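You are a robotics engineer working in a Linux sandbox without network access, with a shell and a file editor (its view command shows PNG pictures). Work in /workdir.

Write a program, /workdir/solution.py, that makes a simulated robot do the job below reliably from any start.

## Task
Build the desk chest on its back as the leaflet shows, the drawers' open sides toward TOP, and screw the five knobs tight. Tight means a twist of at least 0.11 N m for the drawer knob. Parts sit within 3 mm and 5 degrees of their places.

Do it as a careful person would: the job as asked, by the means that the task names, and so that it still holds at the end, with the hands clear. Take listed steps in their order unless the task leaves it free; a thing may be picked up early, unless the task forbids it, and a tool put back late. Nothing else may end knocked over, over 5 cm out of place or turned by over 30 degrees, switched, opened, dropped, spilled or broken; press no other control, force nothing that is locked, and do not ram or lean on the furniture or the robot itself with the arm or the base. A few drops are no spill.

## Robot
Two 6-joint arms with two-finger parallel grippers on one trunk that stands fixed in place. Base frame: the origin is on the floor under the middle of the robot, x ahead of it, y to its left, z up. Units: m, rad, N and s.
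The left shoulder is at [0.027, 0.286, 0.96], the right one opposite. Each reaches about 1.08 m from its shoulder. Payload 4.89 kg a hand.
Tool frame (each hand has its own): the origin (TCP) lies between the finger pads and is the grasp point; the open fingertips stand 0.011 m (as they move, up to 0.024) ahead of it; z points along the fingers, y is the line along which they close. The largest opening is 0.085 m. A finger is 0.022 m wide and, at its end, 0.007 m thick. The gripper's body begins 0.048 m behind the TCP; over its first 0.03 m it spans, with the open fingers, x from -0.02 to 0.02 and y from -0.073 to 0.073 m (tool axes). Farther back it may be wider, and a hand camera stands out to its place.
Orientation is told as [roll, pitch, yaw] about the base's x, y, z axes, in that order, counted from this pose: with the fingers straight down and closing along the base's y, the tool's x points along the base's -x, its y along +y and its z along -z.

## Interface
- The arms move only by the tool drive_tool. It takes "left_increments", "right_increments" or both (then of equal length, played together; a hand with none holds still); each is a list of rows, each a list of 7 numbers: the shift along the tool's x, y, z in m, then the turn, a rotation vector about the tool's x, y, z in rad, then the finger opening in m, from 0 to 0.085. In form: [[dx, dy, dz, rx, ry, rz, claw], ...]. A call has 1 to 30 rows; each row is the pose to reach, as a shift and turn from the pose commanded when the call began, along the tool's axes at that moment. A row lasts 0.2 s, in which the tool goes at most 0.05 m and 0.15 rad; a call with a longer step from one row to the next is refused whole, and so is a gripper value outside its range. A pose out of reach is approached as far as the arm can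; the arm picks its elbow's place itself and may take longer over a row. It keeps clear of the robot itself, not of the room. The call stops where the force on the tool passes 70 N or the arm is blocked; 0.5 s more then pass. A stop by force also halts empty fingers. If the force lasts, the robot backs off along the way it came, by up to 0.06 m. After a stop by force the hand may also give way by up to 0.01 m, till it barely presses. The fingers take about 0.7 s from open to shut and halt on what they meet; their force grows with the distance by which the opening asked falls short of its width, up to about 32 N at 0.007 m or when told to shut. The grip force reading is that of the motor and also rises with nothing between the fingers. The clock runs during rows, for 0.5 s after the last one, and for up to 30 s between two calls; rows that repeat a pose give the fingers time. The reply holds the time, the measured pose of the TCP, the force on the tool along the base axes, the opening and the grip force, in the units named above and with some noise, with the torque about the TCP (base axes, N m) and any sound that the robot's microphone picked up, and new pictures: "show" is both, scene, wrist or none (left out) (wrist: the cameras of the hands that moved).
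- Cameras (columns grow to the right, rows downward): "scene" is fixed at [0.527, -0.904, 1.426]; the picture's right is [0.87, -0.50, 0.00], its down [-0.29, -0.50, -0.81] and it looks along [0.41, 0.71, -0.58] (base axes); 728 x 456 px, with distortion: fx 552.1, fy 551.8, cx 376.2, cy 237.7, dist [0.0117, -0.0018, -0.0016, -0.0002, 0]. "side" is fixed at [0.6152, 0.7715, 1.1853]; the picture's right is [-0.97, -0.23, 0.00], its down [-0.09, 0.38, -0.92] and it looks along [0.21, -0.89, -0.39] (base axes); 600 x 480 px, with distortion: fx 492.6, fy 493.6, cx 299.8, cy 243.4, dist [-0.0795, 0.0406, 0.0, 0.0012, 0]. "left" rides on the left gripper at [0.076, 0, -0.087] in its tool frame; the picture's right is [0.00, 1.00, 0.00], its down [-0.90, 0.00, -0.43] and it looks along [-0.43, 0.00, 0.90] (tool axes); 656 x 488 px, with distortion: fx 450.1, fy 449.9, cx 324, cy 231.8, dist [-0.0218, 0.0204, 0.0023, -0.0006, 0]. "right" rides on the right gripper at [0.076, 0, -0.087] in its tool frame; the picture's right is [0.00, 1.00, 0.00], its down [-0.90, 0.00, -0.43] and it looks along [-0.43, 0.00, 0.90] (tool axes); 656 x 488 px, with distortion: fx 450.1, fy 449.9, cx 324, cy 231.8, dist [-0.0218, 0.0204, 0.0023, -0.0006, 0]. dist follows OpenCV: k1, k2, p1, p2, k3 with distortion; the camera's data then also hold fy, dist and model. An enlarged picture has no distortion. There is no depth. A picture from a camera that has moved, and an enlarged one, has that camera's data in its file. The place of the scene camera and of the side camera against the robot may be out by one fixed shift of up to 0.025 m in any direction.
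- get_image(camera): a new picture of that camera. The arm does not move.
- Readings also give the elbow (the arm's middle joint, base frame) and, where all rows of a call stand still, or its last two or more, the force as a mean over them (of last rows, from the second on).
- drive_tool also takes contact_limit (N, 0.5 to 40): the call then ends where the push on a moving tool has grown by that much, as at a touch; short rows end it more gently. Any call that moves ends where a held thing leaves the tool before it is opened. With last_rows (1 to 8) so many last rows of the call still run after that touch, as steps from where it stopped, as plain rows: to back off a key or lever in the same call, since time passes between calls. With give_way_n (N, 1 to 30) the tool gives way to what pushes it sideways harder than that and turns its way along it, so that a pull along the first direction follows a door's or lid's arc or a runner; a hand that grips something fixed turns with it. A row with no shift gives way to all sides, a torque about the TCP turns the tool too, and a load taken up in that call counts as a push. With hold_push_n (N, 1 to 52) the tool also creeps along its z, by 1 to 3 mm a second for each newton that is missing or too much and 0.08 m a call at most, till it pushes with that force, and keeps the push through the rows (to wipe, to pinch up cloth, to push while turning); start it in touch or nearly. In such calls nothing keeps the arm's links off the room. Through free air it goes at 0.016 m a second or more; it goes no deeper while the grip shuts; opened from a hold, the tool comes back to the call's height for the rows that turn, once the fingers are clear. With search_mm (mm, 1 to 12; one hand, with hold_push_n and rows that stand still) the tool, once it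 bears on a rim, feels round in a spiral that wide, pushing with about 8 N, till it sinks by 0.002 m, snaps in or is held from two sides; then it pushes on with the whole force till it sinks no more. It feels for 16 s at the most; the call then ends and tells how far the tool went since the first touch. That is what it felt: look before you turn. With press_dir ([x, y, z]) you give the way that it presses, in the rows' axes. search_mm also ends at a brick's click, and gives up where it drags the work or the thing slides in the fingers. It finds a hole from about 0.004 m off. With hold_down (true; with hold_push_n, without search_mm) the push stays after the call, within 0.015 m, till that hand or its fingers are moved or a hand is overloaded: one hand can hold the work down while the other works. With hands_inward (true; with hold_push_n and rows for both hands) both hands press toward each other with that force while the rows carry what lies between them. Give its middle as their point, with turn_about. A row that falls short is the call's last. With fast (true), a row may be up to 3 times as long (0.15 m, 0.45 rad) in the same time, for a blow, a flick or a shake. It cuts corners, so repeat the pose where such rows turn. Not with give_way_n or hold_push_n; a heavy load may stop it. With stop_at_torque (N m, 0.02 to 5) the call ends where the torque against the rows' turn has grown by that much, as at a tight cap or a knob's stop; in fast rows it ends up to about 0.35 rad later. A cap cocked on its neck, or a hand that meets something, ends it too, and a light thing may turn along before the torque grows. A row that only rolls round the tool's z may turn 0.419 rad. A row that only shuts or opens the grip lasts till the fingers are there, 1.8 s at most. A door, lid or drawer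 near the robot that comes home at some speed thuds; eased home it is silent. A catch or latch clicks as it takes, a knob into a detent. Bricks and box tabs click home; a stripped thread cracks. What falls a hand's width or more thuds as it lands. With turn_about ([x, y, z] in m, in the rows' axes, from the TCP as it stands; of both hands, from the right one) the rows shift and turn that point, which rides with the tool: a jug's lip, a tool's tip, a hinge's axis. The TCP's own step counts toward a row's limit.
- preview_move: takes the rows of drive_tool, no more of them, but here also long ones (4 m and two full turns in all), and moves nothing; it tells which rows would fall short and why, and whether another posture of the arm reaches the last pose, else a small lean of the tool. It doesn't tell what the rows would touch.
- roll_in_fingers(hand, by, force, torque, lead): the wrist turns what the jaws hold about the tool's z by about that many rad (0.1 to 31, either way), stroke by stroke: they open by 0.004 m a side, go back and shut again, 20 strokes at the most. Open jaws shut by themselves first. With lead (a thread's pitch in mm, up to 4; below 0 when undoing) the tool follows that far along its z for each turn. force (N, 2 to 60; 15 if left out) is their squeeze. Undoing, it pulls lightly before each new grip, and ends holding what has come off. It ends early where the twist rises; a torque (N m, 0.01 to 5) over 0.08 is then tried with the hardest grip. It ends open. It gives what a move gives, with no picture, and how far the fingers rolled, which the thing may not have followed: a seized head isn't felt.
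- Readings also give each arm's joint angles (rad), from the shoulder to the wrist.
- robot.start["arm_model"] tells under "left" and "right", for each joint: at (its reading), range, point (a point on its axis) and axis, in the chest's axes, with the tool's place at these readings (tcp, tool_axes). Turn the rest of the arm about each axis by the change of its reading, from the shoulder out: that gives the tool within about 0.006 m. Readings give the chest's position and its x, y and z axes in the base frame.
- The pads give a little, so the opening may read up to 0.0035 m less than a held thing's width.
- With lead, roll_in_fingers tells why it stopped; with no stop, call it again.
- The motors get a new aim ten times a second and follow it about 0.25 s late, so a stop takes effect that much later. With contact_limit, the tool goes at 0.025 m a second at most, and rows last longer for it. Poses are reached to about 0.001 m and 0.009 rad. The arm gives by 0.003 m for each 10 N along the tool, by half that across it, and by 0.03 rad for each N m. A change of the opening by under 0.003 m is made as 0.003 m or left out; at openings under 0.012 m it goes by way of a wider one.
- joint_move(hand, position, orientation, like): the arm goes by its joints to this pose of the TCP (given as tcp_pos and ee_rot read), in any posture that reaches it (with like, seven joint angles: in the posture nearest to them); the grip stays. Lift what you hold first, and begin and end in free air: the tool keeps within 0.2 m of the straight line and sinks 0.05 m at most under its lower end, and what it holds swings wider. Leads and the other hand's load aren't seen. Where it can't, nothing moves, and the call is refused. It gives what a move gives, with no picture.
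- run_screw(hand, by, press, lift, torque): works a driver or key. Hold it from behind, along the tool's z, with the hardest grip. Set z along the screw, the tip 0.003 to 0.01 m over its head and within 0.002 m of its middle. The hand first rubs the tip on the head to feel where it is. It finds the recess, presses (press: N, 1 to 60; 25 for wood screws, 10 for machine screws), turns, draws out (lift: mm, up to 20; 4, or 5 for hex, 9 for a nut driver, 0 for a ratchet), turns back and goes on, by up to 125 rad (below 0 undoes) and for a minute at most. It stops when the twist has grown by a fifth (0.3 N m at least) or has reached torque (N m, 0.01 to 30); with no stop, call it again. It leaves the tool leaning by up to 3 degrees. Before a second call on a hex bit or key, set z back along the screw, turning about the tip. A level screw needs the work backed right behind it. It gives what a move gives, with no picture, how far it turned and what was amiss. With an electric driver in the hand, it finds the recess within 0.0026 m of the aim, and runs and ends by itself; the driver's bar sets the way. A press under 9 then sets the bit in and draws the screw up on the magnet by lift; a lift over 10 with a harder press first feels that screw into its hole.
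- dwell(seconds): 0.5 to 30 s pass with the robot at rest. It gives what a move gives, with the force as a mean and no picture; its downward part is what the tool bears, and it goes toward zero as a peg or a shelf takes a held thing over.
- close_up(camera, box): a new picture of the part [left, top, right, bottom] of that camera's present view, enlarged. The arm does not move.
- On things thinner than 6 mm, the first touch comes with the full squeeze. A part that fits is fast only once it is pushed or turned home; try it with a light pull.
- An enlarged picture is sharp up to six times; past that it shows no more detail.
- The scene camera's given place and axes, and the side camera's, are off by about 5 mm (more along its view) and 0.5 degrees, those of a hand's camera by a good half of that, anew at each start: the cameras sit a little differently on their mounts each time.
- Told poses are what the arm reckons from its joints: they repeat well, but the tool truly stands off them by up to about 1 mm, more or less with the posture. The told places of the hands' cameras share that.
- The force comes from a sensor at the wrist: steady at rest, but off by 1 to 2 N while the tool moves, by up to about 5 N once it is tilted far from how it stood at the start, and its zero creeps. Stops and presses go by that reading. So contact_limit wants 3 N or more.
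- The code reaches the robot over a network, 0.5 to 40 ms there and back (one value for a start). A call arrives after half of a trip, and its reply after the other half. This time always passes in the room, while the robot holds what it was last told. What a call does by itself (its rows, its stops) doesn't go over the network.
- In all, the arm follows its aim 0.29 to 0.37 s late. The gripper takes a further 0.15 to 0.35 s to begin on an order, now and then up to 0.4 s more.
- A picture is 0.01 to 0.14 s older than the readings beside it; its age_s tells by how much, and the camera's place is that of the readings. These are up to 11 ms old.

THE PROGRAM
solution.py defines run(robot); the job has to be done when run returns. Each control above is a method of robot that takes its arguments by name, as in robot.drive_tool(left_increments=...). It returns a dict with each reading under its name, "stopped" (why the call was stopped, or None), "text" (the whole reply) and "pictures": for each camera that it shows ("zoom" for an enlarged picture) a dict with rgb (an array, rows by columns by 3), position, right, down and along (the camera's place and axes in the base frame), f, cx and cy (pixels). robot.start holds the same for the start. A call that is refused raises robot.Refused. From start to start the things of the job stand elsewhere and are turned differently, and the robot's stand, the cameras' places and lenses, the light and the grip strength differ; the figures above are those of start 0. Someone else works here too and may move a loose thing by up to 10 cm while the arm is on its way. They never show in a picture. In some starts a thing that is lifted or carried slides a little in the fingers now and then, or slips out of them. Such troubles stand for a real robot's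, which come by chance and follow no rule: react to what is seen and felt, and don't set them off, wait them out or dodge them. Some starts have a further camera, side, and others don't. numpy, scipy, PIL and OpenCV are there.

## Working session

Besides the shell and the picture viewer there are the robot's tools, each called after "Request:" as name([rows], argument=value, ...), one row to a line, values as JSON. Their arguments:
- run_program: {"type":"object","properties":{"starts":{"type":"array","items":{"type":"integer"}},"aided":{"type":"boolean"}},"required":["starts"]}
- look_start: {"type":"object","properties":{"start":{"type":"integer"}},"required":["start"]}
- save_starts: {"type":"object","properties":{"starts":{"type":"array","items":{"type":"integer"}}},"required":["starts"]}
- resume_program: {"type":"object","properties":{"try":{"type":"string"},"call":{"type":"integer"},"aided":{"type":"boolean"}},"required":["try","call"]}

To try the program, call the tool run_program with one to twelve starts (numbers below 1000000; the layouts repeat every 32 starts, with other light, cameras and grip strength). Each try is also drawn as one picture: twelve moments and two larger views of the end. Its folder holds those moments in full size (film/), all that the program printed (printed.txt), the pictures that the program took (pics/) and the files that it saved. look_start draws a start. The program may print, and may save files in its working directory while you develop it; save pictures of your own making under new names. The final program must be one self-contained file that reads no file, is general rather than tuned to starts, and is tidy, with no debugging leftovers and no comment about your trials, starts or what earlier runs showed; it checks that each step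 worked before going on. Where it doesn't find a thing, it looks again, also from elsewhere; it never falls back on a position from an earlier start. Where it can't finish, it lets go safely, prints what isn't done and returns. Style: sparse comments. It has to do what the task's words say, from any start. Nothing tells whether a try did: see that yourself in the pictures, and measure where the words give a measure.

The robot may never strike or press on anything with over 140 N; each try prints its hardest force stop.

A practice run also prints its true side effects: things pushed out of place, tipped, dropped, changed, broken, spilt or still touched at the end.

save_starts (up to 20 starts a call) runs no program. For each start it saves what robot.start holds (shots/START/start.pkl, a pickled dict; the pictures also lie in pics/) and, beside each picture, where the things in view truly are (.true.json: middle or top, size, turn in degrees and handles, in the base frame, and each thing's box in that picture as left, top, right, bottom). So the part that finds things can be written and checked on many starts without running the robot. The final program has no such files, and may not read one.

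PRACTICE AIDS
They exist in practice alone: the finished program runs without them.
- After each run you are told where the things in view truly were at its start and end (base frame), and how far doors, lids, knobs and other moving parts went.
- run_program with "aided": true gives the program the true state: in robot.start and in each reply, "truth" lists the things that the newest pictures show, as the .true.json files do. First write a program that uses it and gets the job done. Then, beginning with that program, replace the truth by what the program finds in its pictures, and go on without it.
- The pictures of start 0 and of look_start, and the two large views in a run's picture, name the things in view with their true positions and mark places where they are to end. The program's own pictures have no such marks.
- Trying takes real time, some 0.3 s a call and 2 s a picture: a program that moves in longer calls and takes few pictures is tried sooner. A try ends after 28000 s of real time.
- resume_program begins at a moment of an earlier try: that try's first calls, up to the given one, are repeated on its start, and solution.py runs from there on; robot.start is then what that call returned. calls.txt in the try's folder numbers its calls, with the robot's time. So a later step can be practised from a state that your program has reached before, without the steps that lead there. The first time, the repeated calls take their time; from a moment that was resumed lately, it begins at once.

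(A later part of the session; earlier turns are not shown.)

```bash
cd /workdir && cat src/a_base.py src/b_station.py
```

```text
"""Builds the desk chest on its back: carcass, drawers, knobs.

All work is planned in the frame of the station: origin on the bench under the middle of the back
panel's grooves, x from TOP toward the feet, z up. Each arm measures that frame for itself.
"""
import itertools
import math
from collections import namedtuple

import cv2
import numpy as np
from scipy.ndimage import gaussian_filter1d
from scipy.optimize import least_squares
from scipy.spatial.transform import Rotation

PI = math.pi
DOWN = np.diag([-1.0, 1.0, -1.0])
OPEN = 0.085
CRUISE = 0.2  # height of the tool at which it and its load clear all that is on the bench
LEAFLET = 0.1  # the tool crosses the bench no farther back than this
inv = np.linalg.inv
norm = np.linalg.norm


class Trouble(Exception):
    """A step did not work."""


class Dropped(Trouble):
    """The load has left the fingers."""


# ---------------------------------------------------------------- geometry

def frame(position=(0, 0, 0), turn=(0, 0, 0)):
    T = np.eye(4)
    T[:3, :3] = Rotation.from_rotvec(turn).as_matrix()
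    T[:3, 3] = position
    return T


def upright(position, yaw=0.0):
    return frame(position, (0, 0, yaw))


def tool(position, yaw=0.0, pitch=0.0, roll=0.0):
    """A pose of the tool. Pitch tilts it about the closing line; below 0 the camera goes down."""
    T = frame(position)
    T[:3, :3] = Rotation.from_euler("xyz", [roll, pitch, yaw]).as_matrix() @ DOWN
    return T


def tool_angles(T):
    return Rotation.from_matrix(T[:3, :3] @ DOWN).as_euler("xyz")[::-1]


def turn_of(T):
    return Rotation.from_matrix(T[:3, :3]).as_rotvec()


def shifted(T, x=0.0, y=0.0, z=0.0):
    return frame((x, y, z)) @ T


def turned(T, turn, about):
    return frame(about, turn) @ frame(-np.asarray(about)) @ T


def carry(T, points):
    return np.asarray(points, float) @ T[:3, :3].T + T[:3, 3]


def wrap(angle):
    return (angle + PI) % (2 * PI) - PI


def fingertip(gap):
    """How far the fingertips stand ahead of the TCP."""
    return 0.024 - 0.013 * (gap / OPEN) ** 2


def hand_spheres(gap):
    """Rows of x, y, z, radius in the tool frame."""
    tip, half = fingertip(gap), gap / 2
    finger = [(x, half + 0.004, tip - back, 0.0045) for x in (-0.007, 0.007) for back in (0.004, 0.013, 0.022)]
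    finger += [(0, half + 0.010, tip - 0.040, 0.014), (0, half + 0.016, tip - 0.060, 0.017), (0, 0.05, -0.075, 0.023)]
    body = [(0, 0, -0.075, 0.03), (0, 0, -0.115, 0.044), (0, 0, -0.175, 0.048), (-0.042, 0, -0.12, 0.025),
            (0.082, 0, -0.098, 0.026)]
    return np.array(finger + [(x, -y, z, r) for x, y, z, r in finger] + body)


Box = namedtuple("Box", "pose half")
BENCH_TOP = Box(frame((0, 0, -1)), np.ones(3))


def blocks(boxes, eye, points):
    """Whether any of the boxes stands between the eye and one of the points."""
    path = np.reshape(points, (-1, 1, 3)) + np.linspace(0.03, 0.7, 40)[:, None] * (eye - np.reshape(points, (-1, 1, 3)))
    return any(np.all(abs(carry(inv(box.pose), path)) < box.half, -1).any() for box in boxes)


def clearance(spheres, boxes):
    poses, halves = (np.array(field) for field in zip(*boxes))
    beyond = abs((spheres[:, :3] - poses[:, None, :3, 3]) @ poses[:, :3, :3]) - halves[:, None]
    return np.min(norm(np.maximum(beyond, 0), axis=-1) - spheres[:, 3])


# ---------------------------------------------------------------- pictures

class View:
    """A picture with its camera's pose in the station frame."""

    def __init__(self, picture, arm):
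        self.rgb = picture["rgb"].astype(np.float32)
        self.focal = np.array([picture["f"], picture.get("fy", picture["f"])])
        self.middle = np.array([picture["cx"], picture["cy"]])
        self.lens = picture.get("dist")
        self.told = frame(picture["position"])
        axes = np.stack([picture["right"], picture["down"], picture["along"]], 1)
        self.told[:3, :3] = Rotation.from_matrix(axes).as_matrix()
        self.pose = inv(arm.station) @ self.told @ arm.mount
        self.fingers = hand_spheres(arm.gap)[:18]
        self.fingers[:, :3] = carry(arm.pose, self.fingers[:, :3])

    def project(self, points, pose=None):
        pose = self.pose if pose is None else pose
        local = (np.asarray(points, float) - pose[:3, 3]) @ pose[:3, :3]
        depth = np.maximum(local[..., 2], 1e-3)
        x, y = np.clip(local[..., 0] / depth, -2, 2), np.clip(local[..., 1] / depth, -2, 2)
        if self.lens is not None:
            k1, k2, p1, p2, k3 = self.lens
            r = np.minimum(x * x + y * y, 1.2)
            scale = 1 + r * (k1 + r * (k2 + r * k3))
            x, y = (x * scale + 2 * p1 * x * y + p2 * (r + 2 * x * x),
                    y * scale + 2 * p2 * x * y + p1 * (r + 2 * y * y))
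        return np.stack([x, y], -1) * self.focal + self.middle

    def shows(self, points, border=2):
        pixels = self.project(points)
        return np.all((pixels >= border) & (pixels < np.array(self.rgb.shape[1::-1]) - border), -1)

    def sees(self, points, margin=0.004):
        """Which points are in the picture and not behind the hand's own fingers."""
        rays = points - self.pose[:3, 3]
        lengths = norm(rays, axis=-1)
        seen = self.shows(points)
        for *centre, radius in self.fingers:
            centre = centre - self.pose[:3, 3]
            along = rays @ centre / lengths
            seen &= (centre @ centre - along ** 2 > (radius + margin) ** 2) | (along > lengths + radius)
        return seen

    def colours(self, points):
        """Colours at a grid of points."""
        pixels = self.project(points).astype(np.float32)
        return cv2.remap(self.rgb, pixels[..., 0], pixels[..., 1], cv2.INTER_LINEAR, borderMode=cv2.BORDER_REPLICATE)


def level_grid(centre, reach, step):
    """Points on a level plane; the rows go along x, the columns along y."""
    x, y = (np.arange(-round(r / step), round(r / step) + 1) * step for r in np.broadcast_to(reach, 2))
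    return np.stack(np.meshgrid(x, y, [0.0], indexing="ij"), -1)[:, :, 0] + centre


def redness(rgb):
    return (rgb[..., 0] - rgb[..., 1]) / (rgb[..., 0] + rgb[..., 1] + 10)


def yellowness(rgb):
    return (rgb[..., 1] - rgb[..., 2]) / (rgb[..., 1] + rgb[..., 2] + 10)


def brownness(rgb):
    return redness(rgb) - 0.6 * yellowness(rgb)


def camera_pose(target, distance, heading, dip):
    """The pose of the tool from which its camera looks at the target."""
    along = np.array([math.cos(heading) * math.cos(dip), math.sin(heading) * math.cos(dip), -math.sin(dip)])
    return tool(target - along * distance, heading, dip + 0.444 - PI / 2) @ frame((-0.076, 0, 0.087))


def polygon_edges(corners, z, lid=1, piece=0.008):
    """Pieces of a level, anticlockwise outline: start, end and the normals of the two faces that meet there."""
    edges = []
    corners = np.c_[corners, [z] * len(corners)]
    for a, b in zip(corners, np.roll(corners, -1, 0)):
        out = np.cross(b - a, (0, 0, 1)) / norm(b - a)
        points = np.linspace(a, b, max(1, round(norm(b - a) / piece)) + 1)
        edges += [(p, q, out, (0, 0, lid)) for p, q in zip(points, points[1:])]
    return np.array(edges)


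def rectangle(length, width):
    return np.array([(-1, -1), (1, -1), (1, 1), (-1, 1)]) * (length / 2, width / 2)


def circle(radius):
    angles = np.arange(20) * PI / 10
    return np.c_[np.cos(angles), np.sin(angles)] * radius * 1.008


def edge_profiles(view, edges, T, moves, reach, blur):
    """For each visible piece: the edge strength across it, and its shift in pixels for each unit of the moves."""
    ends, faces = carry(T, edges[:, :2]), edges[:, 2:] @ T[:3, :3].T
    middles = ends.mean(1)
    sight = view.pose[:3, 3] - middles
    facing = np.einsum("nkj,nj->nk", faces, sight).max(1) > 0.05 * norm(sight, axis=1)
    pixels = view.project(ends)
    along = pixels[:, 1] - pixels[:, 0]
    keep = facing & view.sees(ends).all(1) & (norm(along, axis=1) > 1.5)
    if not keep.any():
        return np.zeros((0, 4 * reach + 1)), np.zeros((0, len(moves)))
    pixels, along, middles = pixels[keep], along[keep], edges[keep, :2].mean(1)
    across = along[:, ::-1] * (1, -1) / norm(along, axis=1)[:, None]
    offsets = np.arange(-2 * reach, 2 * reach + 1) / 2
    samples = (pixels[:, None, None, 0] + np.linspace(0.1, 0.9, 7)[:, None] * along[:, None, None]
               + offsets[:, None, None] * across[:, None, None]).reshape(len(pixels), -1, 2).astype(np.float32)
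    rgb = cv2.remap(view.rgb, samples[..., 0], samples[..., 1], cv2.INTER_LINEAR, borderMode=cv2.BORDER_REPLICATE)
    slope = gaussian_filter1d(np.log(rgb.reshape(len(pixels), -1, 7, 3).mean(2) + 25), 2 * blur, axis=1, order=1)
    grey = slope.mean(-1, keepdims=True)
    strength = np.hypot(grey[..., 0], 1.5 * norm(slope - grey, axis=-1)) * 5 * math.hypot(blur, 1)
    shifts = [np.sum((view.project(carry(T @ frame(m[:3] * 0.01, m[3:] * 0.01), middles))
                      - view.project(carry(T, middles))) * across, 1) * 100 for m in moves]
    return strength / (strength + 0.3), np.stack(shifts, 1)


def fit_outline(views, edges, T, spans):
    """Moves the pose T, within the spans (x, y, z and the turns, in its own axes), onto the edges in the pictures.

    Gives the pose and the share of the visible pieces that lie on a clear edge.
    """
    moves = np.diag(spans)[np.nonzero(spans)]
    steps = np.array(list(itertools.product(np.linspace(-1, 1, 17 if len(moves) < 4 else 11), repeat=len(moves))))
    for scale in (1, 0.3, 0.1, 0.05):
        reach = 3 + int(max(norm(view.project(carry(T @ frame(*(sign * scale * moves.sum(0)).reshape(2, 3)), edges[:, 0]))
                                 - view.project(carry(T, edges[:, 0])), axis=1).max() for view in views for sign in (-1, 1)))
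        reach = min(reach, 60)
        found = [edge_profiles(view, edges, T, moves * scale, reach + 4, max(0.7, reach / 14)) for view in views]
        strength, shifts = (np.concatenate(part) for part in zip(*found))
        if len(strength) < 6:
            return T, 0.0
        places = np.arange(strength.shape[1]) / 2 - reach - 4
        scores = sum(np.interp(steps @ shift, places, profile) for profile, shift in zip(strength, shifts))
        T = T @ frame(*(steps[scores.argmax()] @ moves * scale).reshape(2, 3))
    near, peak = strength[:, abs(places) <= 1].max(1), strength[:, abs(places) <= 3].max(1)
    return T, np.mean((near > 0.22) & (near > 0.95 * peak))


# ---------------------------------------------------------------- arms

class Arm:
    def __init__(self, robot, name):
        self.robot, self.name = robot, name
        self.side = 1 if name == "left" else -1
        self.shoulder = np.array([0.06, 0.42 * self.side, 0.96])
        self.station = frame((0.85, 0, 0.74))
        self.mount = np.eye(4)
        self.claw = OPEN
        self.read(robot.start)
        self.aim = self.told

    def read(self, reply):
        self.reply = reply
        self.told = tool(reply[self.name + "_tcp_pos"], *reply[self.name + "_ee_rot"][::-1])
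        self.force = self.station[:3, :3].T @ reply[self.name + "_force"]
        self.moment = self.station[:3, :3].T @ reply[self.name + "_moment"]
        self.gap = reply[self.name + "_opening"]

    @property
    def pose(self):
        return inv(self.station) @ self.told

    @property
    def goal(self):
        return inv(self.station) @ self.aim

    @property
    def base(self):
        return carry(inv(self.station), self.shoulder)

    def heading(self, point):
        return math.atan2(point[1] - self.base[1], point[0] - self.base[0])

    def posture(self, T):
        """The reach to spare, the last joint's angle and the places of the wrist's three joints."""
        T = self.station @ T
        z = T[:3, 2]
        wrist = T[:3, 3] - 0.242 * z - self.shoulder
        azimuth = math.atan2(wrist[1], wrist[0]) + self.side * math.asin(0.134 / max(math.hypot(*wrist[:2]), 0.2))
        across = np.array([-math.sin(azimuth), math.cos(azimuth), 0])
        link = np.array([-z[2] * across[1], z[2] * across[0], z[0] * across[1] - z[1] * across[0]])
        link /= norm(link)
        joints = np.array([wrist, wrist - 0.1 * link, wrist - 0.1 * link + self.side * 0.134 * across])
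        spin = math.atan2(-T[:3, 1] @ link, -T[:3, 0] @ link)
        return 0.817 - norm(joints[2]), spin, joints + self.shoulder

    def reaches(self, *poses, spare=0.006):
        return all(spare <= left < 0.55 and abs(spin) < 2.9 for left, spin, _ in map(self.posture, poses))

    def room(self, T, gap, boxes):
        """The least distance of hand and wrist from the bench and the boxes."""
        spheres = hand_spheres(gap)
        spheres[:, :3] = carry(T, spheres[:, :3])
        wrist = np.c_[carry(inv(self.station), self.posture(T)[2]), [0.062] * 3]
        return clearance(np.r_[spheres, wrist], [BENCH_TOP, *boxes])

    def line(self, start, end, step=0.04, swing=0.13):
        """Poses along a straight line; the yaw goes the way that the wrist can."""
        ends = []
        for T in (start, end):
            yaw, pitch, roll = tool_angles(T)
            middle = self.heading(T[:3, 3]) + self.posture(T)[1]
            ends.append(np.r_[T[:3, 3], middle + wrap(yaw - middle), pitch, roll])
        change = ends[1] - ends[0]
        count = max(1, math.ceil(max(norm(change[:3]) / step, (norm(change[3:5]) + abs(change[5])) / swing)))
        return [tool(p[:3], *p[3:]) for p in np.linspace(*ends, count + 1)[1:]]

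    def drive(self, poses, claw=None, **options):
        """Runs through the poses. Tells whether a touch ended the move."""
        claws = np.broadcast_to(self.claw if claw is None else claw, len(poses))
        self.claw = claws[-1]
        for first in range(0, len(poses), 30):
            steps = [inv(self.goal) @ T for T in poses[first:first + 30]]
            rows = np.round([[*T[:3, 3], *turn_of(T), claw] for T, claw in zip(steps, claws[first:])], 4)
            self.read(self.robot.drive_tool(**{self.name + "_increments": rows.tolist()}, **options))
            self.aim = self.aim @ frame(rows[-1, :3], rows[-1, 3:6])
            if self.reply["stopped"]:
                self.aim = self.told
                if "contact_limit" in options or "stop_at_torque" in options:
                    return True
                raise Trouble(f"the {self.name} arm stopped: {self.reply['stopped']}")
        return False

    def move(self, *poses, step=0.04, swing=0.13, hold=0, **options):
        path = [self.goal]
        for T in poses:
            path += self.line(path[-1], T, step, swing)
        return self.drive(path[1:] + path[-1:] * hold, **options)

    def grip(self, claw):
        self.drive([self.goal], claw=claw)

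    def rest(self, rows=4):
        """Stands still, for steady readings."""
        self.drive([self.goal] * rows)

    def settle(self, T, lever=0.05):
        """Moves to T and takes out what the joints fall short of it."""
        self.move(T)
        for attempt in range(5):
            miss = inv(T) @ self.pose
            if math.hypot(norm(miss[:3, 3]), lever * norm(turn_of(miss))) < 0.0008 + 0.0001 * attempt:
                break
            self.aim = self.told
            self.move(T)

    def route(self, start, end, height):
        """Waypoints that go up to the height, across and down, nearer the base where the reach needs it."""
        def overhead(T, pull):
            heading = self.heading(T[:3, 3])
            return shifted(T, -pull * math.cos(heading), -pull * math.sin(heading), max(0, height - T[2, 3]))

        up, down = (next((overhead(T, pull) for pull in (0, 0.01, 0.02, 0.04) if self.reaches(overhead(T, pull), spare=0.004)),
                         overhead(T, 0.06)) for T in (start, end))
        for pull in (0, 0.1, 0.2, 0.3):
            points = [up] + [overhead(T, max(pull, T[0, 3] - LEAFLET)) for T in (up, down)] + [down, end]
            path = [T for a, b in zip([start] + points, points) for T in self.line(a, b)]
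            if self.reaches(*path, spare=min(0.003, self.posture(start)[0] - 0.001)):
                return [b for a, b in zip([start] + points, points) if not np.allclose(a, b)] or [end]
        return None

    def travel(self, end, height=CRUISE, **options):
        points = self.route(self.goal, end, height)
        if points is None:
            raise Trouble(f"the {self.name} arm has no way to {np.round(end[:3, 3], 3)}")
        self.move(*points, **options)
        self.aim = self.aim @ frame(*(0.3 * v for v in self.lag()))

    def lag(self):
        T = inv(self.aim) @ self.told
        return T[:3, 3], turn_of(T)

    def park(self):
        spot = carry(inv(self.station), self.shoulder + (0.45, 0.05 * self.side, 0.08))
        self.travel(tool(spot, self.heading(spot)))

    def look(self):
        return View(self.robot.get_image(camera=self.name)["pictures"][self.name], self)

    def look_at(self, target, distance, heading=None, dip=1.2):
        """Takes a picture from about the wanted direction, or from the nearest one in reach."""
        target = np.asarray(target, float)
        heading = self.heading(target) if heading is None else heading
        tries = itertools.product((0, 0.3, -0.3, 0.6, -0.6, 1, -1), (0, -0.15, -0.3, -0.45), (0, 0.05, 0.1, 0.2))
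        for swing, drop, extra in sorted(tries, key=lambda t: abs(t[0]) - 2 * t[1] + 4 * t[2]):
            T = camera_pose(target, distance + extra, heading + swing, dip + drop)
            if T[2, 3] > 0.15 and self.reaches(T, spare=0.015) and self.room(T, self.claw, []) > 0.13:
                if self.route(self.goal, T, 0.17):
                    self.travel(T, 0.17, hold=2)
                    return self.look()
        raise Trouble(f"the {self.name} camera cannot see {np.round(target, 3)}")


# ---------------------------------------------------------------- the station

PANEL_TOP = 0.010
SCREWS = np.array([(-0.0048 + a * 0.028, b * 0.1506, 0.0096) for a in (-1, 1) for b in (-1, 1)]
                  + [(0.0028 + a * 0.1041, b * 0.038, 0.0096) for a in (-1, 1) for b in (-1, 1)]
                  + [(-0.0148, 0.197, 0.0185), (-0.0148, 0.443, 0.0185), (-0.1928, 0.197, 0.0185)])


def spot_station(view):
    """Where the back panel lies between its red stops, with the rack to its left; a pose and a score."""
    step = 0.003
    grid = level_grid((0, 0, PANEL_TOP), (0.45, 0.6), step)
    seen = view.shows(grid)
    rgb = view.colours(grid)
    picture = np.dstack([np.clip(redness(rgb), -0.1, 0.3) * 3, np.log(rgb[..., 0] + 20) * 0.5]).astype(np.float32)
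    picture[~seen] = np.median(picture[seen], 0)
    best = (0, None)
    for yaw in np.arange(-0.4, 0.41, 0.025):
        x, y, _ = np.moveaxis(carry(upright((0, 0, 0), -yaw), level_grid((0, 0, 0), (0.14, 0.21), step)), -1, 0)
        model = np.zeros(x.shape + (2,), np.float32)
        model[(abs(x - 0.0028) < 0.114) & (abs(y) < 0.048)] = (1, 0.15)
        model[(abs(x + 0.0048) < 0.038) & (abs(y) < 0.16)] = (1, 0.15)
        model[(abs(x - 0.0028) < 0.0935) & (abs(y) < 0.14)] = (0.35, 0.45)
        model[(x < 0.145) & (y > 0.185)] = (1, 0)
        scores = cv2.matchTemplate(picture, model, cv2.TM_CCOEFF_NORMED)
        i, j = np.unravel_index(scores.argmax(), scores.shape)
        if scores[i, j] > best[0]:
            best = scores[i, j], upright((*grid[i + x.shape[0] // 2, j + x.shape[1] // 2, :2], 0), yaw)
    return best


def find_screw(view, place, within):
    """The pixel of a grey screw head on red near the place, if one shows."""
    if not view.shows(place, 12):
        return None
    step = 0.00025
    grid = level_grid(place, within + 0.006, step)
    red = redness(view.colours(grid))
    radius = norm(level_grid((0, 0, 0), 0.006, step), axis=-1)
    ring, head = (radius > 0.004) & (radius < 0.0058), radius < 0.0032
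    scores = cv2.filter2D(red, -1, (ring / ring.sum() - head / head.sum()).astype(np.float32))
    scores[norm(grid - place, axis=-1) > within] = 0
    if scores.max() < 0.1:
        return None
    centre = grid[np.unravel_index(scores.argmax(), scores.shape)]
    for _ in range(4):
        radius = norm(grid - centre, axis=-1)
        around = red[(radius > 0.0045) & (radius < 0.006)]
        contrast = np.median(around) - np.median(red[radius < 0.0025])
        if around.std() >= 0.25 * contrast:
            return None
        weights = np.clip(((np.median(around) - red) / contrast - 0.25) * 2, 0, 1) * (radius < 0.005)
        centre = np.tensordot(weights, grid, 2) / weights.sum()
    return view.project(centre)


def fit_frames(arm, views, within):
    """Fits the station's pose and the camera's seat on the hand to the screws. Gives the count of good ones."""
    sightings = []
    for view in views:
        view.pose = inv(arm.station) @ view.told @ arm.mount
        found = [(screw, find_screw(view, screw, within)) for screw in SCREWS]
        found = [pair for pair in found if pair[1] is not None]
        if found:
            sightings.append((view, *map(np.array, zip(*found))))
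    if not sightings:
        return 0
    start = np.r_[arm.mount[:3, 3], turn_of(arm.mount), arm.station[:3, 3], turn_of(arm.station)]
    usual = np.r_[np.zeros(6), start[6:9], 0, 0, start[11]]
    spread = np.array([0.004] * 3 + [0.006] * 3 + [0.03, 0.03, 0.01, 0.002, 0.002, 0.05])

    def misses(p):
        mount, back = frame(p[:3], p[3:6]), inv(frame(p[6:9], p[9:]))
        errors = [view.project(screws, back @ view.told @ mount) - pixels for view, screws, pixels in sightings]
        return np.r_[np.concatenate(errors).ravel(), 0.5 * (p - usual) / spread]

    fit = least_squares(misses, start, x_scale=0.001, loss="soft_l1", f_scale=0.5)
    arm.mount, arm.station = frame(fit.x[:3], fit.x[3:6]), frame(fit.x[6:9], fit.x[9:])
    return int(np.sum(norm(fit.fun[:-12].reshape(-1, 2), axis=1) < 1))


def locate_station(arm):
    """Finds the station, then measures it and the hand's camera from many sides."""
    for y in (0, 0.15, -0.15, 0.3, -0.3):
        spot = carry(inv(arm.station), (0.85, y, 0.74))
        view = arm.look_at(spot, 0.6, 0, 1.15)
        score, found = spot_station(view)
        if score > 0.5:
            arm.station = arm.station @ found
            break
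    else:
        raise Trouble("the back panel is not to be seen")
    views, good = [], 0
    middle = np.array([-0.02, 0.04 + 0.06 * arm.side, PANEL_TOP])
    sides = [(0, 1.1, 0.36), (0.6, 0.85, 0.42), (1.2, 1.25, 0.3), (0.5, 1.5, 0.28), (-0.1, 0.8, 0.36),
             (-0.5, 1.45, 0.4), (-1.2, 1.2, 0.3), (-0.7, 0.9, 0.34)]
    for rounds in range(2):
        for swing, dip, distance in sides:
            views.append(arm.look_at(middle, distance + 0.04 * rounds, arm.heading(middle) + swing, dip))
            good = fit_frames(arm, views, 0.015 if good < 10 else 0.008)
        if fit_frames(arm, views, 0.004) >= 28:
            return
    raise Trouble("the screws of the jig are not to be seen")
```

```bash
cd /workdir && cat src/c_loose.py src/d_carcass.py
```

```text
# ---------------------------------------------------------------- finding drawers and knobs

DRAWER_TOP, DRAWER_DEPTH, SMALL, WIDE, STUD = 0.085, 0.050, 0.070, 0.110, 0.009
KNOB_EDGES = np.concatenate([polygon_edges(circle(0.0079), 0.0233), polygon_edges(circle(0.0115), 0.0192),
                             polygon_edges(circle(0.0115), 0.011, -1)])


class Drawer(namedtuple("Drawer", "length pose")):
    """The pose is the middle of the front, with x along it."""

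    @property
    def boxes(self):
        return [Box(shifted(self.pose, z=-DRAWER_TOP / 2), np.array([self.length, DRAWER_DEPTH, DRAWER_TOP]) / 2),
                Box(self.pose, np.array([0.003, 0.003, STUD]))]


def drawer_edges(length):
    outline = rectangle(length, DRAWER_DEPTH)
    return np.concatenate([polygon_edges(outline, 0), polygon_edges(outline, -0.0097, -1)])


def knob_box(T):
    return Box(shifted(T, z=0.0115), np.full(3, 0.0115))


def merged(views, grid, feature):
    """The mean of a feature over the views, at points of a level plane, and where any view saw it."""
    seen = [view.sees(grid) for view in views]
    total = sum(feature(view.colours(grid)) * mask for view, mask in zip(views, seen))
    return (total / np.maximum(sum(seen), 1)).astype(np.float32), sum(seen) > 0


def peaks(scores, grid, least, apart):
    scores = scores.copy()
    while scores.max() > least:
        at = np.unravel_index(scores.argmax(), scores.shape)
        yield at
        scores[norm(grid - grid[at], axis=-1) < apart] = least


def find_drawers(views, centre, reach):
    """The drawers that stand on the bench, by their brown fronts."""
    step = 0.002
    grid = level_grid((*centre[:2], DRAWER_TOP - 0.002), reach, step)
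    brown, seen = merged(views, grid, lambda rgb: np.clip(brownness(rgb) / 0.08, -0.2, 1))
    kinds = list(itertools.product((SMALL, WIDE), np.arange(0, PI, PI / 36)))
    scores = []
    for length, yaw in kinds:
        x, y, _ = abs(np.moveaxis(carry(upright((0, 0, 0), -yaw), level_grid((0, 0, 0), 0.075, step)), -1, 0))
        beyond = np.maximum(x - length / 2, y - DRAWER_DEPTH / 2)
        rim, ends, flanks = (beyond > -0.010) & (beyond < -0.001), x > length / 2, y > DRAWER_DEPTH / 2
        ring = (beyond > 0.003) & (beyond < 0.011)
        parts = [(0.5, beyond < 0), (0.5, rim), (-0.5, ring & ends), (-0.5, ring & flanks)]
        scores.append(cv2.filter2D(brown, -1, sum(weight * mask / mask.sum() for weight, mask in parts)))
    drawers = []
    for at in peaks(np.max(scores, 0) * seen, grid, 0.3, 0.05):
        length, yaw = kinds[np.argmax([score[at] for score in scores])]
        start = upright((*grid[at][:2], DRAWER_TOP), yaw)
        T, share = fit_outline(views, drawer_edges(length), start, (0.005, 0.005, 0, 0, 0, 0.12))
        if share > 0.6 and stud_shows(views, T) > 0.04:
            drawers.append(Drawer(length, T))
    return drawers


def stud_shows(views, T):
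    """How much greyer the middle of a drawer's front is than the wood round it."""
    contrasts = []
    for view in views:
        grid = carry(T, level_grid((0, 0, 0.004), 0.014, 0.001))
        if view.sees(grid).all():
            red, radius = redness(view.colours(grid)), norm(grid - grid[14, 14], axis=-1)
            contrasts.append(np.median(red[radius > 0.01]) - red[radius < 0.0025].mean())
    return np.median(contrasts) if contrasts else 0.0


def open_side_votes(view, drawer, boxes):
    """1 if the view shows that the drawer is open toward its -y, -1 if toward its +y, else 0."""
    eye = carry(inv(drawer.pose), view.pose[:3, 3])
    side, half = np.sign(eye[1]), drawer.length / 2
    middle, under = np.linspace(-1, 1, 15) * (half - 0.012), np.linspace(-0.022, -0.014, 5)
    patches = [(middle, under), (middle, (-0.004, -0.005, -0.006)),
               ((half - 0.002, half - 0.003), under), ((0.002 - half, 0.003 - half), under)]
    grids = [carry(drawer.pose, np.stack(np.meshgrid(x, side * DRAWER_DEPTH / 2, z), -1)[0]) for x, z in patches]
    if abs(eye[1]) < 0.3 * norm(eye) or not all(view.sees(grid).all() for grid in grids):
        return 0
    if blocks(boxes, view.pose[:3, 3], grids[0][::2, ::4]):
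        return 0
    inside, front, *rims = (math.log(np.median(view.colours(grid)[..., 1]) + 5) for grid in grids)
    if inside - min(rims) < -0.3 and inside - front < 0.75:
        return -side
    return side if inside - min(rims) > -0.12 and inside - front > 0.8 else 0


def find_knobs(views, centre, reach):
    """Poses of the brass knobs that stand on the bench."""
    step = 0.0015
    grid = level_grid((*centre[:2], 0.017), reach, step)
    brass, seen = merged(views, grid, lambda rgb: np.clip(np.maximum((yellowness(rgb) - 0.12) / 0.25,
                                                                     (rgb[..., 1] - 235) / 15), 0, 1))
    radius = norm(level_grid((0, 0, 0), 0.024, step), axis=-1)
    head, ring = radius < 0.011, (radius > 0.015) & (radius < 0.023)
    scores = cv2.filter2D(brass, -1, head / head.sum() - ring / ring.sum())
    knobs = []
    for at in peaks(scores * seen, grid, 0.3, 0.022):
        T, share = fit_outline(views, KNOB_EDGES, upright((*grid[at][:2], 0)), (0.004, 0.004, 0, 0, 0, 0))
        if share > 0.55 and scores[at] > 0.45:
            knobs.append(T)
    return knobs


# ---------------------------------------------------------------- the carcass

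RIM = 0.095  # top of the finished carcass
Kind = namedtuple("Kind", "length width height yaw rack_top guide grip offsets")
Part = namedtuple("Part", "name kind rack place")
SIDE = Kind(0.165, 0.014, 0.090, 0, 0.094, 0.005, -0.005, (0, -0.02, -0.04))
BOARD = Kind(0.245, 0.012, 0.085, PI / 2, 0.089, 0.085, -0.022, (0, 0.025, -0.025, 0.05, -0.05, 0.07, -0.07, 0.09, -0.09))
DIVIDER = Kind(0.056, 0.010, 0.085, 0, 0.089, 0.085, -0.008, (0,))
FOOT = Kind(0.020, 0.028, 0.085, 0, 0.089, 0.085, -0.001, (0,))
PARTS = [
    Part("right side", SIDE, (-0.1095, 0.365), (0, -0.1235)),
    Part("left side", SIDE, (-0.1095, 0.420), (0, 0.1235)),
    Part("floor", BOARD, (0.011, 0.320), (0.0575, 0)),
    Part("top", BOARD, (0.061, 0.320), (-0.0685, 0)),
    Part("shelf", BOARD, (0.111, 0.320), (-0.0055, 0)),
    Part("right divider", DIVIDER, (-0.064, 0.206), (-0.037, -0.0405)),
    Part("left divider", DIVIDER, (-0.064, 0.258), (-0.037, 0.0405)),
    Part("lower divider", DIVIDER, (-0.064, 0.310), (0.026, 0)),
    Part("right foot", FOOT, (-0.159, 0.225), (0.0865, -0.1235)),
    Part("left foot", FOOT, (-0.159, 0.295), (0.0865, 0.1235)),
]
NUDGES = np.array([(0, 0), (1.5, 0), (-1.5, 0), (0, 1.5), (0, -1.5), (1.5, 1.5), (-1.5, -1.5), (1.5, -1.5), (-1.5, 1.5),
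                   (3, 0), (-3, 0), (0, 3), (0, -3)]) / 1000
Grip = namedtuple("Grip", "cost arm hold lean")  # hold: the tool's pose in the frame of the thing


def racked(part):
    return upright((*part.rack, part.kind.rack_top), part.kind.yaw)


def seated(part):
    return upright((*part.place, RIM), part.kind.yaw)


def part_box(part, T):
    kind = part.kind
    return Box(shifted(T, z=-kind.height / 2), np.array([kind.length, kind.width, kind.height]) / 2)


def leaning(T, lean):
    """The tool's pose on a part in the rack that is tipped toward the robot, to be within reach."""
    return shifted(turned(T, (0, -lean, 0), T[:3, 3]), x=-0.04 * lean)


def way_out(part, T, lean):
    """Out of the slot and up; a board first comes nearer, where the rack is empty by then."""
    pull = min(0.06, part.rack[0] + 0.015) if part.kind is BOARD else 0
    return [shifted(T, -0.005 * lean, 0, 0.018), shifted(T, -pull, 0, 0.025), shifted(T, -pull, 0, CRUISE - T[2, 3])]


def aligned(hold, planned):
    """The hold once the pads have centred and squared what is between them."""
    square = upright((0, 0, 0), tool_angles(planned)[0])
    hold = inv(square) @ hold
    return square @ tool((hold[0, 3], 0, hold[2, 3]), 0, tool_angles(hold)[1])


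def close_on(arm, T, opening, width, above=0.035):
    """Comes down onto a thing with open fingers and grips it."""
    if norm(arm.pose[:2, 3] - T[:2, 3]) > 0.02 or arm.claw != opening:
        arm.travel(shifted(T, z=above), claw=opening)
    else:
        arm.move(shifted(T, z=min(above, arm.goal[2, 3] - T[2, 3])))
    if arm.move(T, step=0.005, contact_limit=10):
        arm.move(shifted(T, z=above))
        raise Trouble("the fingers met something on their way down")
    taken = arm.pose
    arm.grip(0)
    if not -0.004 < arm.gap - width < 0.003:
        arm.grip(opening)
        arm.move(shifted(T, z=above))
        raise Trouble("the fingers did not close on the thing")
    return taken


def enter(arm, seat, guide, lever):
    """Brings the load into the mouth of its guides; tells whether it went in."""
    arm.settle(shifted(seat, z=guide + 0.004), lever)
    arm.rest()
    force, moment = arm.force, arm.moment
    for depth in (0.002, 0.004, 0.007):
        target = shifted(seat, z=max(guide - depth, -0.001))
        arm.move(target, step=0.002, hold=3)
        twist = abs((arm.moment - moment) @ seat[:3, 1])
        if twist > 0.25 or arm.force[2] - force[2] > 12:
            break
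        if arm.pose[2, 3] - seat[2, 3] < guide - 0.003 and twist < 0.2:
            return True
    arm.move(shifted(seat, z=guide + 0.005), step=0.004)
    return False


def slide(arm, seat, press):
    """Pushes the load down its guides, yielding to them sideways. Gives the height left."""
    for limit in (10, 14, 18):
        drift = arm.pose[:3, 3] - arm.goal[:3, 3]
        seat = shifted(seat, *drift[:2] * (abs(drift[:2]) > 0.0007))
        arm.move(shifted(seat, z=-press), step=0.005, contact_limit=limit)
        left = arm.pose[2, 3] - seat[2, 3]
        if left < 0.0015:
            break
        arm.move(shifted(seat, z=left + 0.001))
    return left


class Carcass:
    def __init__(self, bench):
        self.bench = bench

    def grips(self, part):
        """The ways to take the part from the rack and the ways to put it in, best first."""
        kind, takes, puts = part.kind, [], []
        boxes = self.bench.boxes(part)
        for arm, flip, pitch, offset in itertools.product(self.bench.arms, (0, PI), np.arange(-8, 11) / 10, kind.offsets):
            hold = tool((offset, 0, kind.grip + max(0, abs(pitch) - 0.6) * 0.018), flip, pitch)
            cost = pitch ** 2 + 2 * max(0, -pitch - 0.6, pitch - 0.8) + 150 * offset ** 2

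            def spare(*poses):
                if arm.reaches(*poses) and arm.room(poses[0], kind.width + 0.02, boxes) > 0.001:
                    return min(arm.posture(T)[0] for T in poses)

            put, take = seated(part) @ hold, racked(part) @ hold
            reach = spare(put, shifted(put, z=CRUISE - put[2, 3]))
            if reach:
                puts.append(Grip(cost + 0.004 / reach, arm, hold, 0))
            for lean in (0, 0.05, 0.1, 0.13, 0.16, 0.19, 0.22) if kind is BOARD else (0,):
                reach = spare(leaning(take, lean), *way_out(part, leaning(take, lean), lean))
                if reach:
                    takes.append(Grip(cost + 0.004 / reach + 20 * lean, arm, hold, lean))
                    break
        return takes, puts

    def plan(self, part):
        """One grip to take and one to put; if they differ, the part changes hands on its way."""
        takes, puts = self.grips(part)
        middle = self.meeting(part)
        pairs = sorted(itertools.product(takes, puts), key=lambda pair: pair[0].cost + pair[1].cost
                       + 2 * (pair[0].arm is not pair[1].arm))
        for take, put in pairs:
            if take.arm is put.arm:
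                if take.hold is put.hold:
                    return take, put
            elif part.kind is BOARD and abs(take.hold[0, 3] - put.hold[0, 3]) > 0.07:
                hands = [hand_spheres(0.035) for _ in range(2)]
                for hand, grip in zip(hands, (take, put)):
                    hand[:, :3] = carry(grip.hold, hand[:, :3])
                gaps = norm(hands[0][:, None, :3] - hands[1][:, :3], axis=-1) - hands[0][:, None, 3] - hands[1][:, 3]
                if gaps.min() > 0.04 and all(grip.arm.reaches(middle @ grip.hold) and grip.hold[0, 2] * grip.arm.side < -0.3
                                             for grip in (take, put)):
                    return take, put
        raise Trouble(f"the {part.name} is out of reach")

    def meeting(self, part):
        between = np.mean([arm.base for arm in self.bench.arms], 0)
        return upright((between[0] + 0.68, between[1], CRUISE + 0.01), part.kind.yaw)

    def fit(self, part):
        take, put = self.plan(part)
        kind, arm = part.kind, take.arm
        opening = kind.width + 0.02
        self.bench.clear_for(arm)
        start = leaning(racked(part) @ take.hold, take.lean)
        hold = aligned(take.hold @ inv(start) @ close_on(arm, start, opening, kind.width), take.hold)
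        first, *rest = way_out(part, start, take.lean)
        if arm.move(first, step=0.005, contact_limit=35):
            raise Trouble(f"the {part.name} sticks in the rack")
        arm.move(*rest)
        if put.arm is not arm:
            arm.travel(self.meeting(part) @ hold)
            arm.settle(arm.goal, 0.12)
            held = arm.pose @ inv(hold)
            hold = aligned(inv(held) @ close_on(put.arm, held @ put.hold, opening, kind.width), put.hold)
            arm.grip(opening)
            arm.move(shifted(arm.goal, z=0.04))
            arm = put.arm
            self.bench.clear_for(arm)
        seat = seated(part) @ hold
        arm.travel(shifted(seat, z=kind.guide + 0.015))
        self.bench.over(part, arm, hold)
        for x, y in NUDGES:
            if enter(arm, shifted(seat, x, y), kind.guide, kind.length / 2):
                break
        else:
            raise Trouble(f"the {part.name} does not go in")
        left = slide(arm, shifted(seat, x, y), 0.004)
        arm.move(shifted(arm.goal, z=0.002))
        arm.grip(opening)
        arm.move(shifted(arm.goal, z=0.04))
        self.bench.parts[part] = seated(part)
        self.bench.done(part, arm, (x, y), left)
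```

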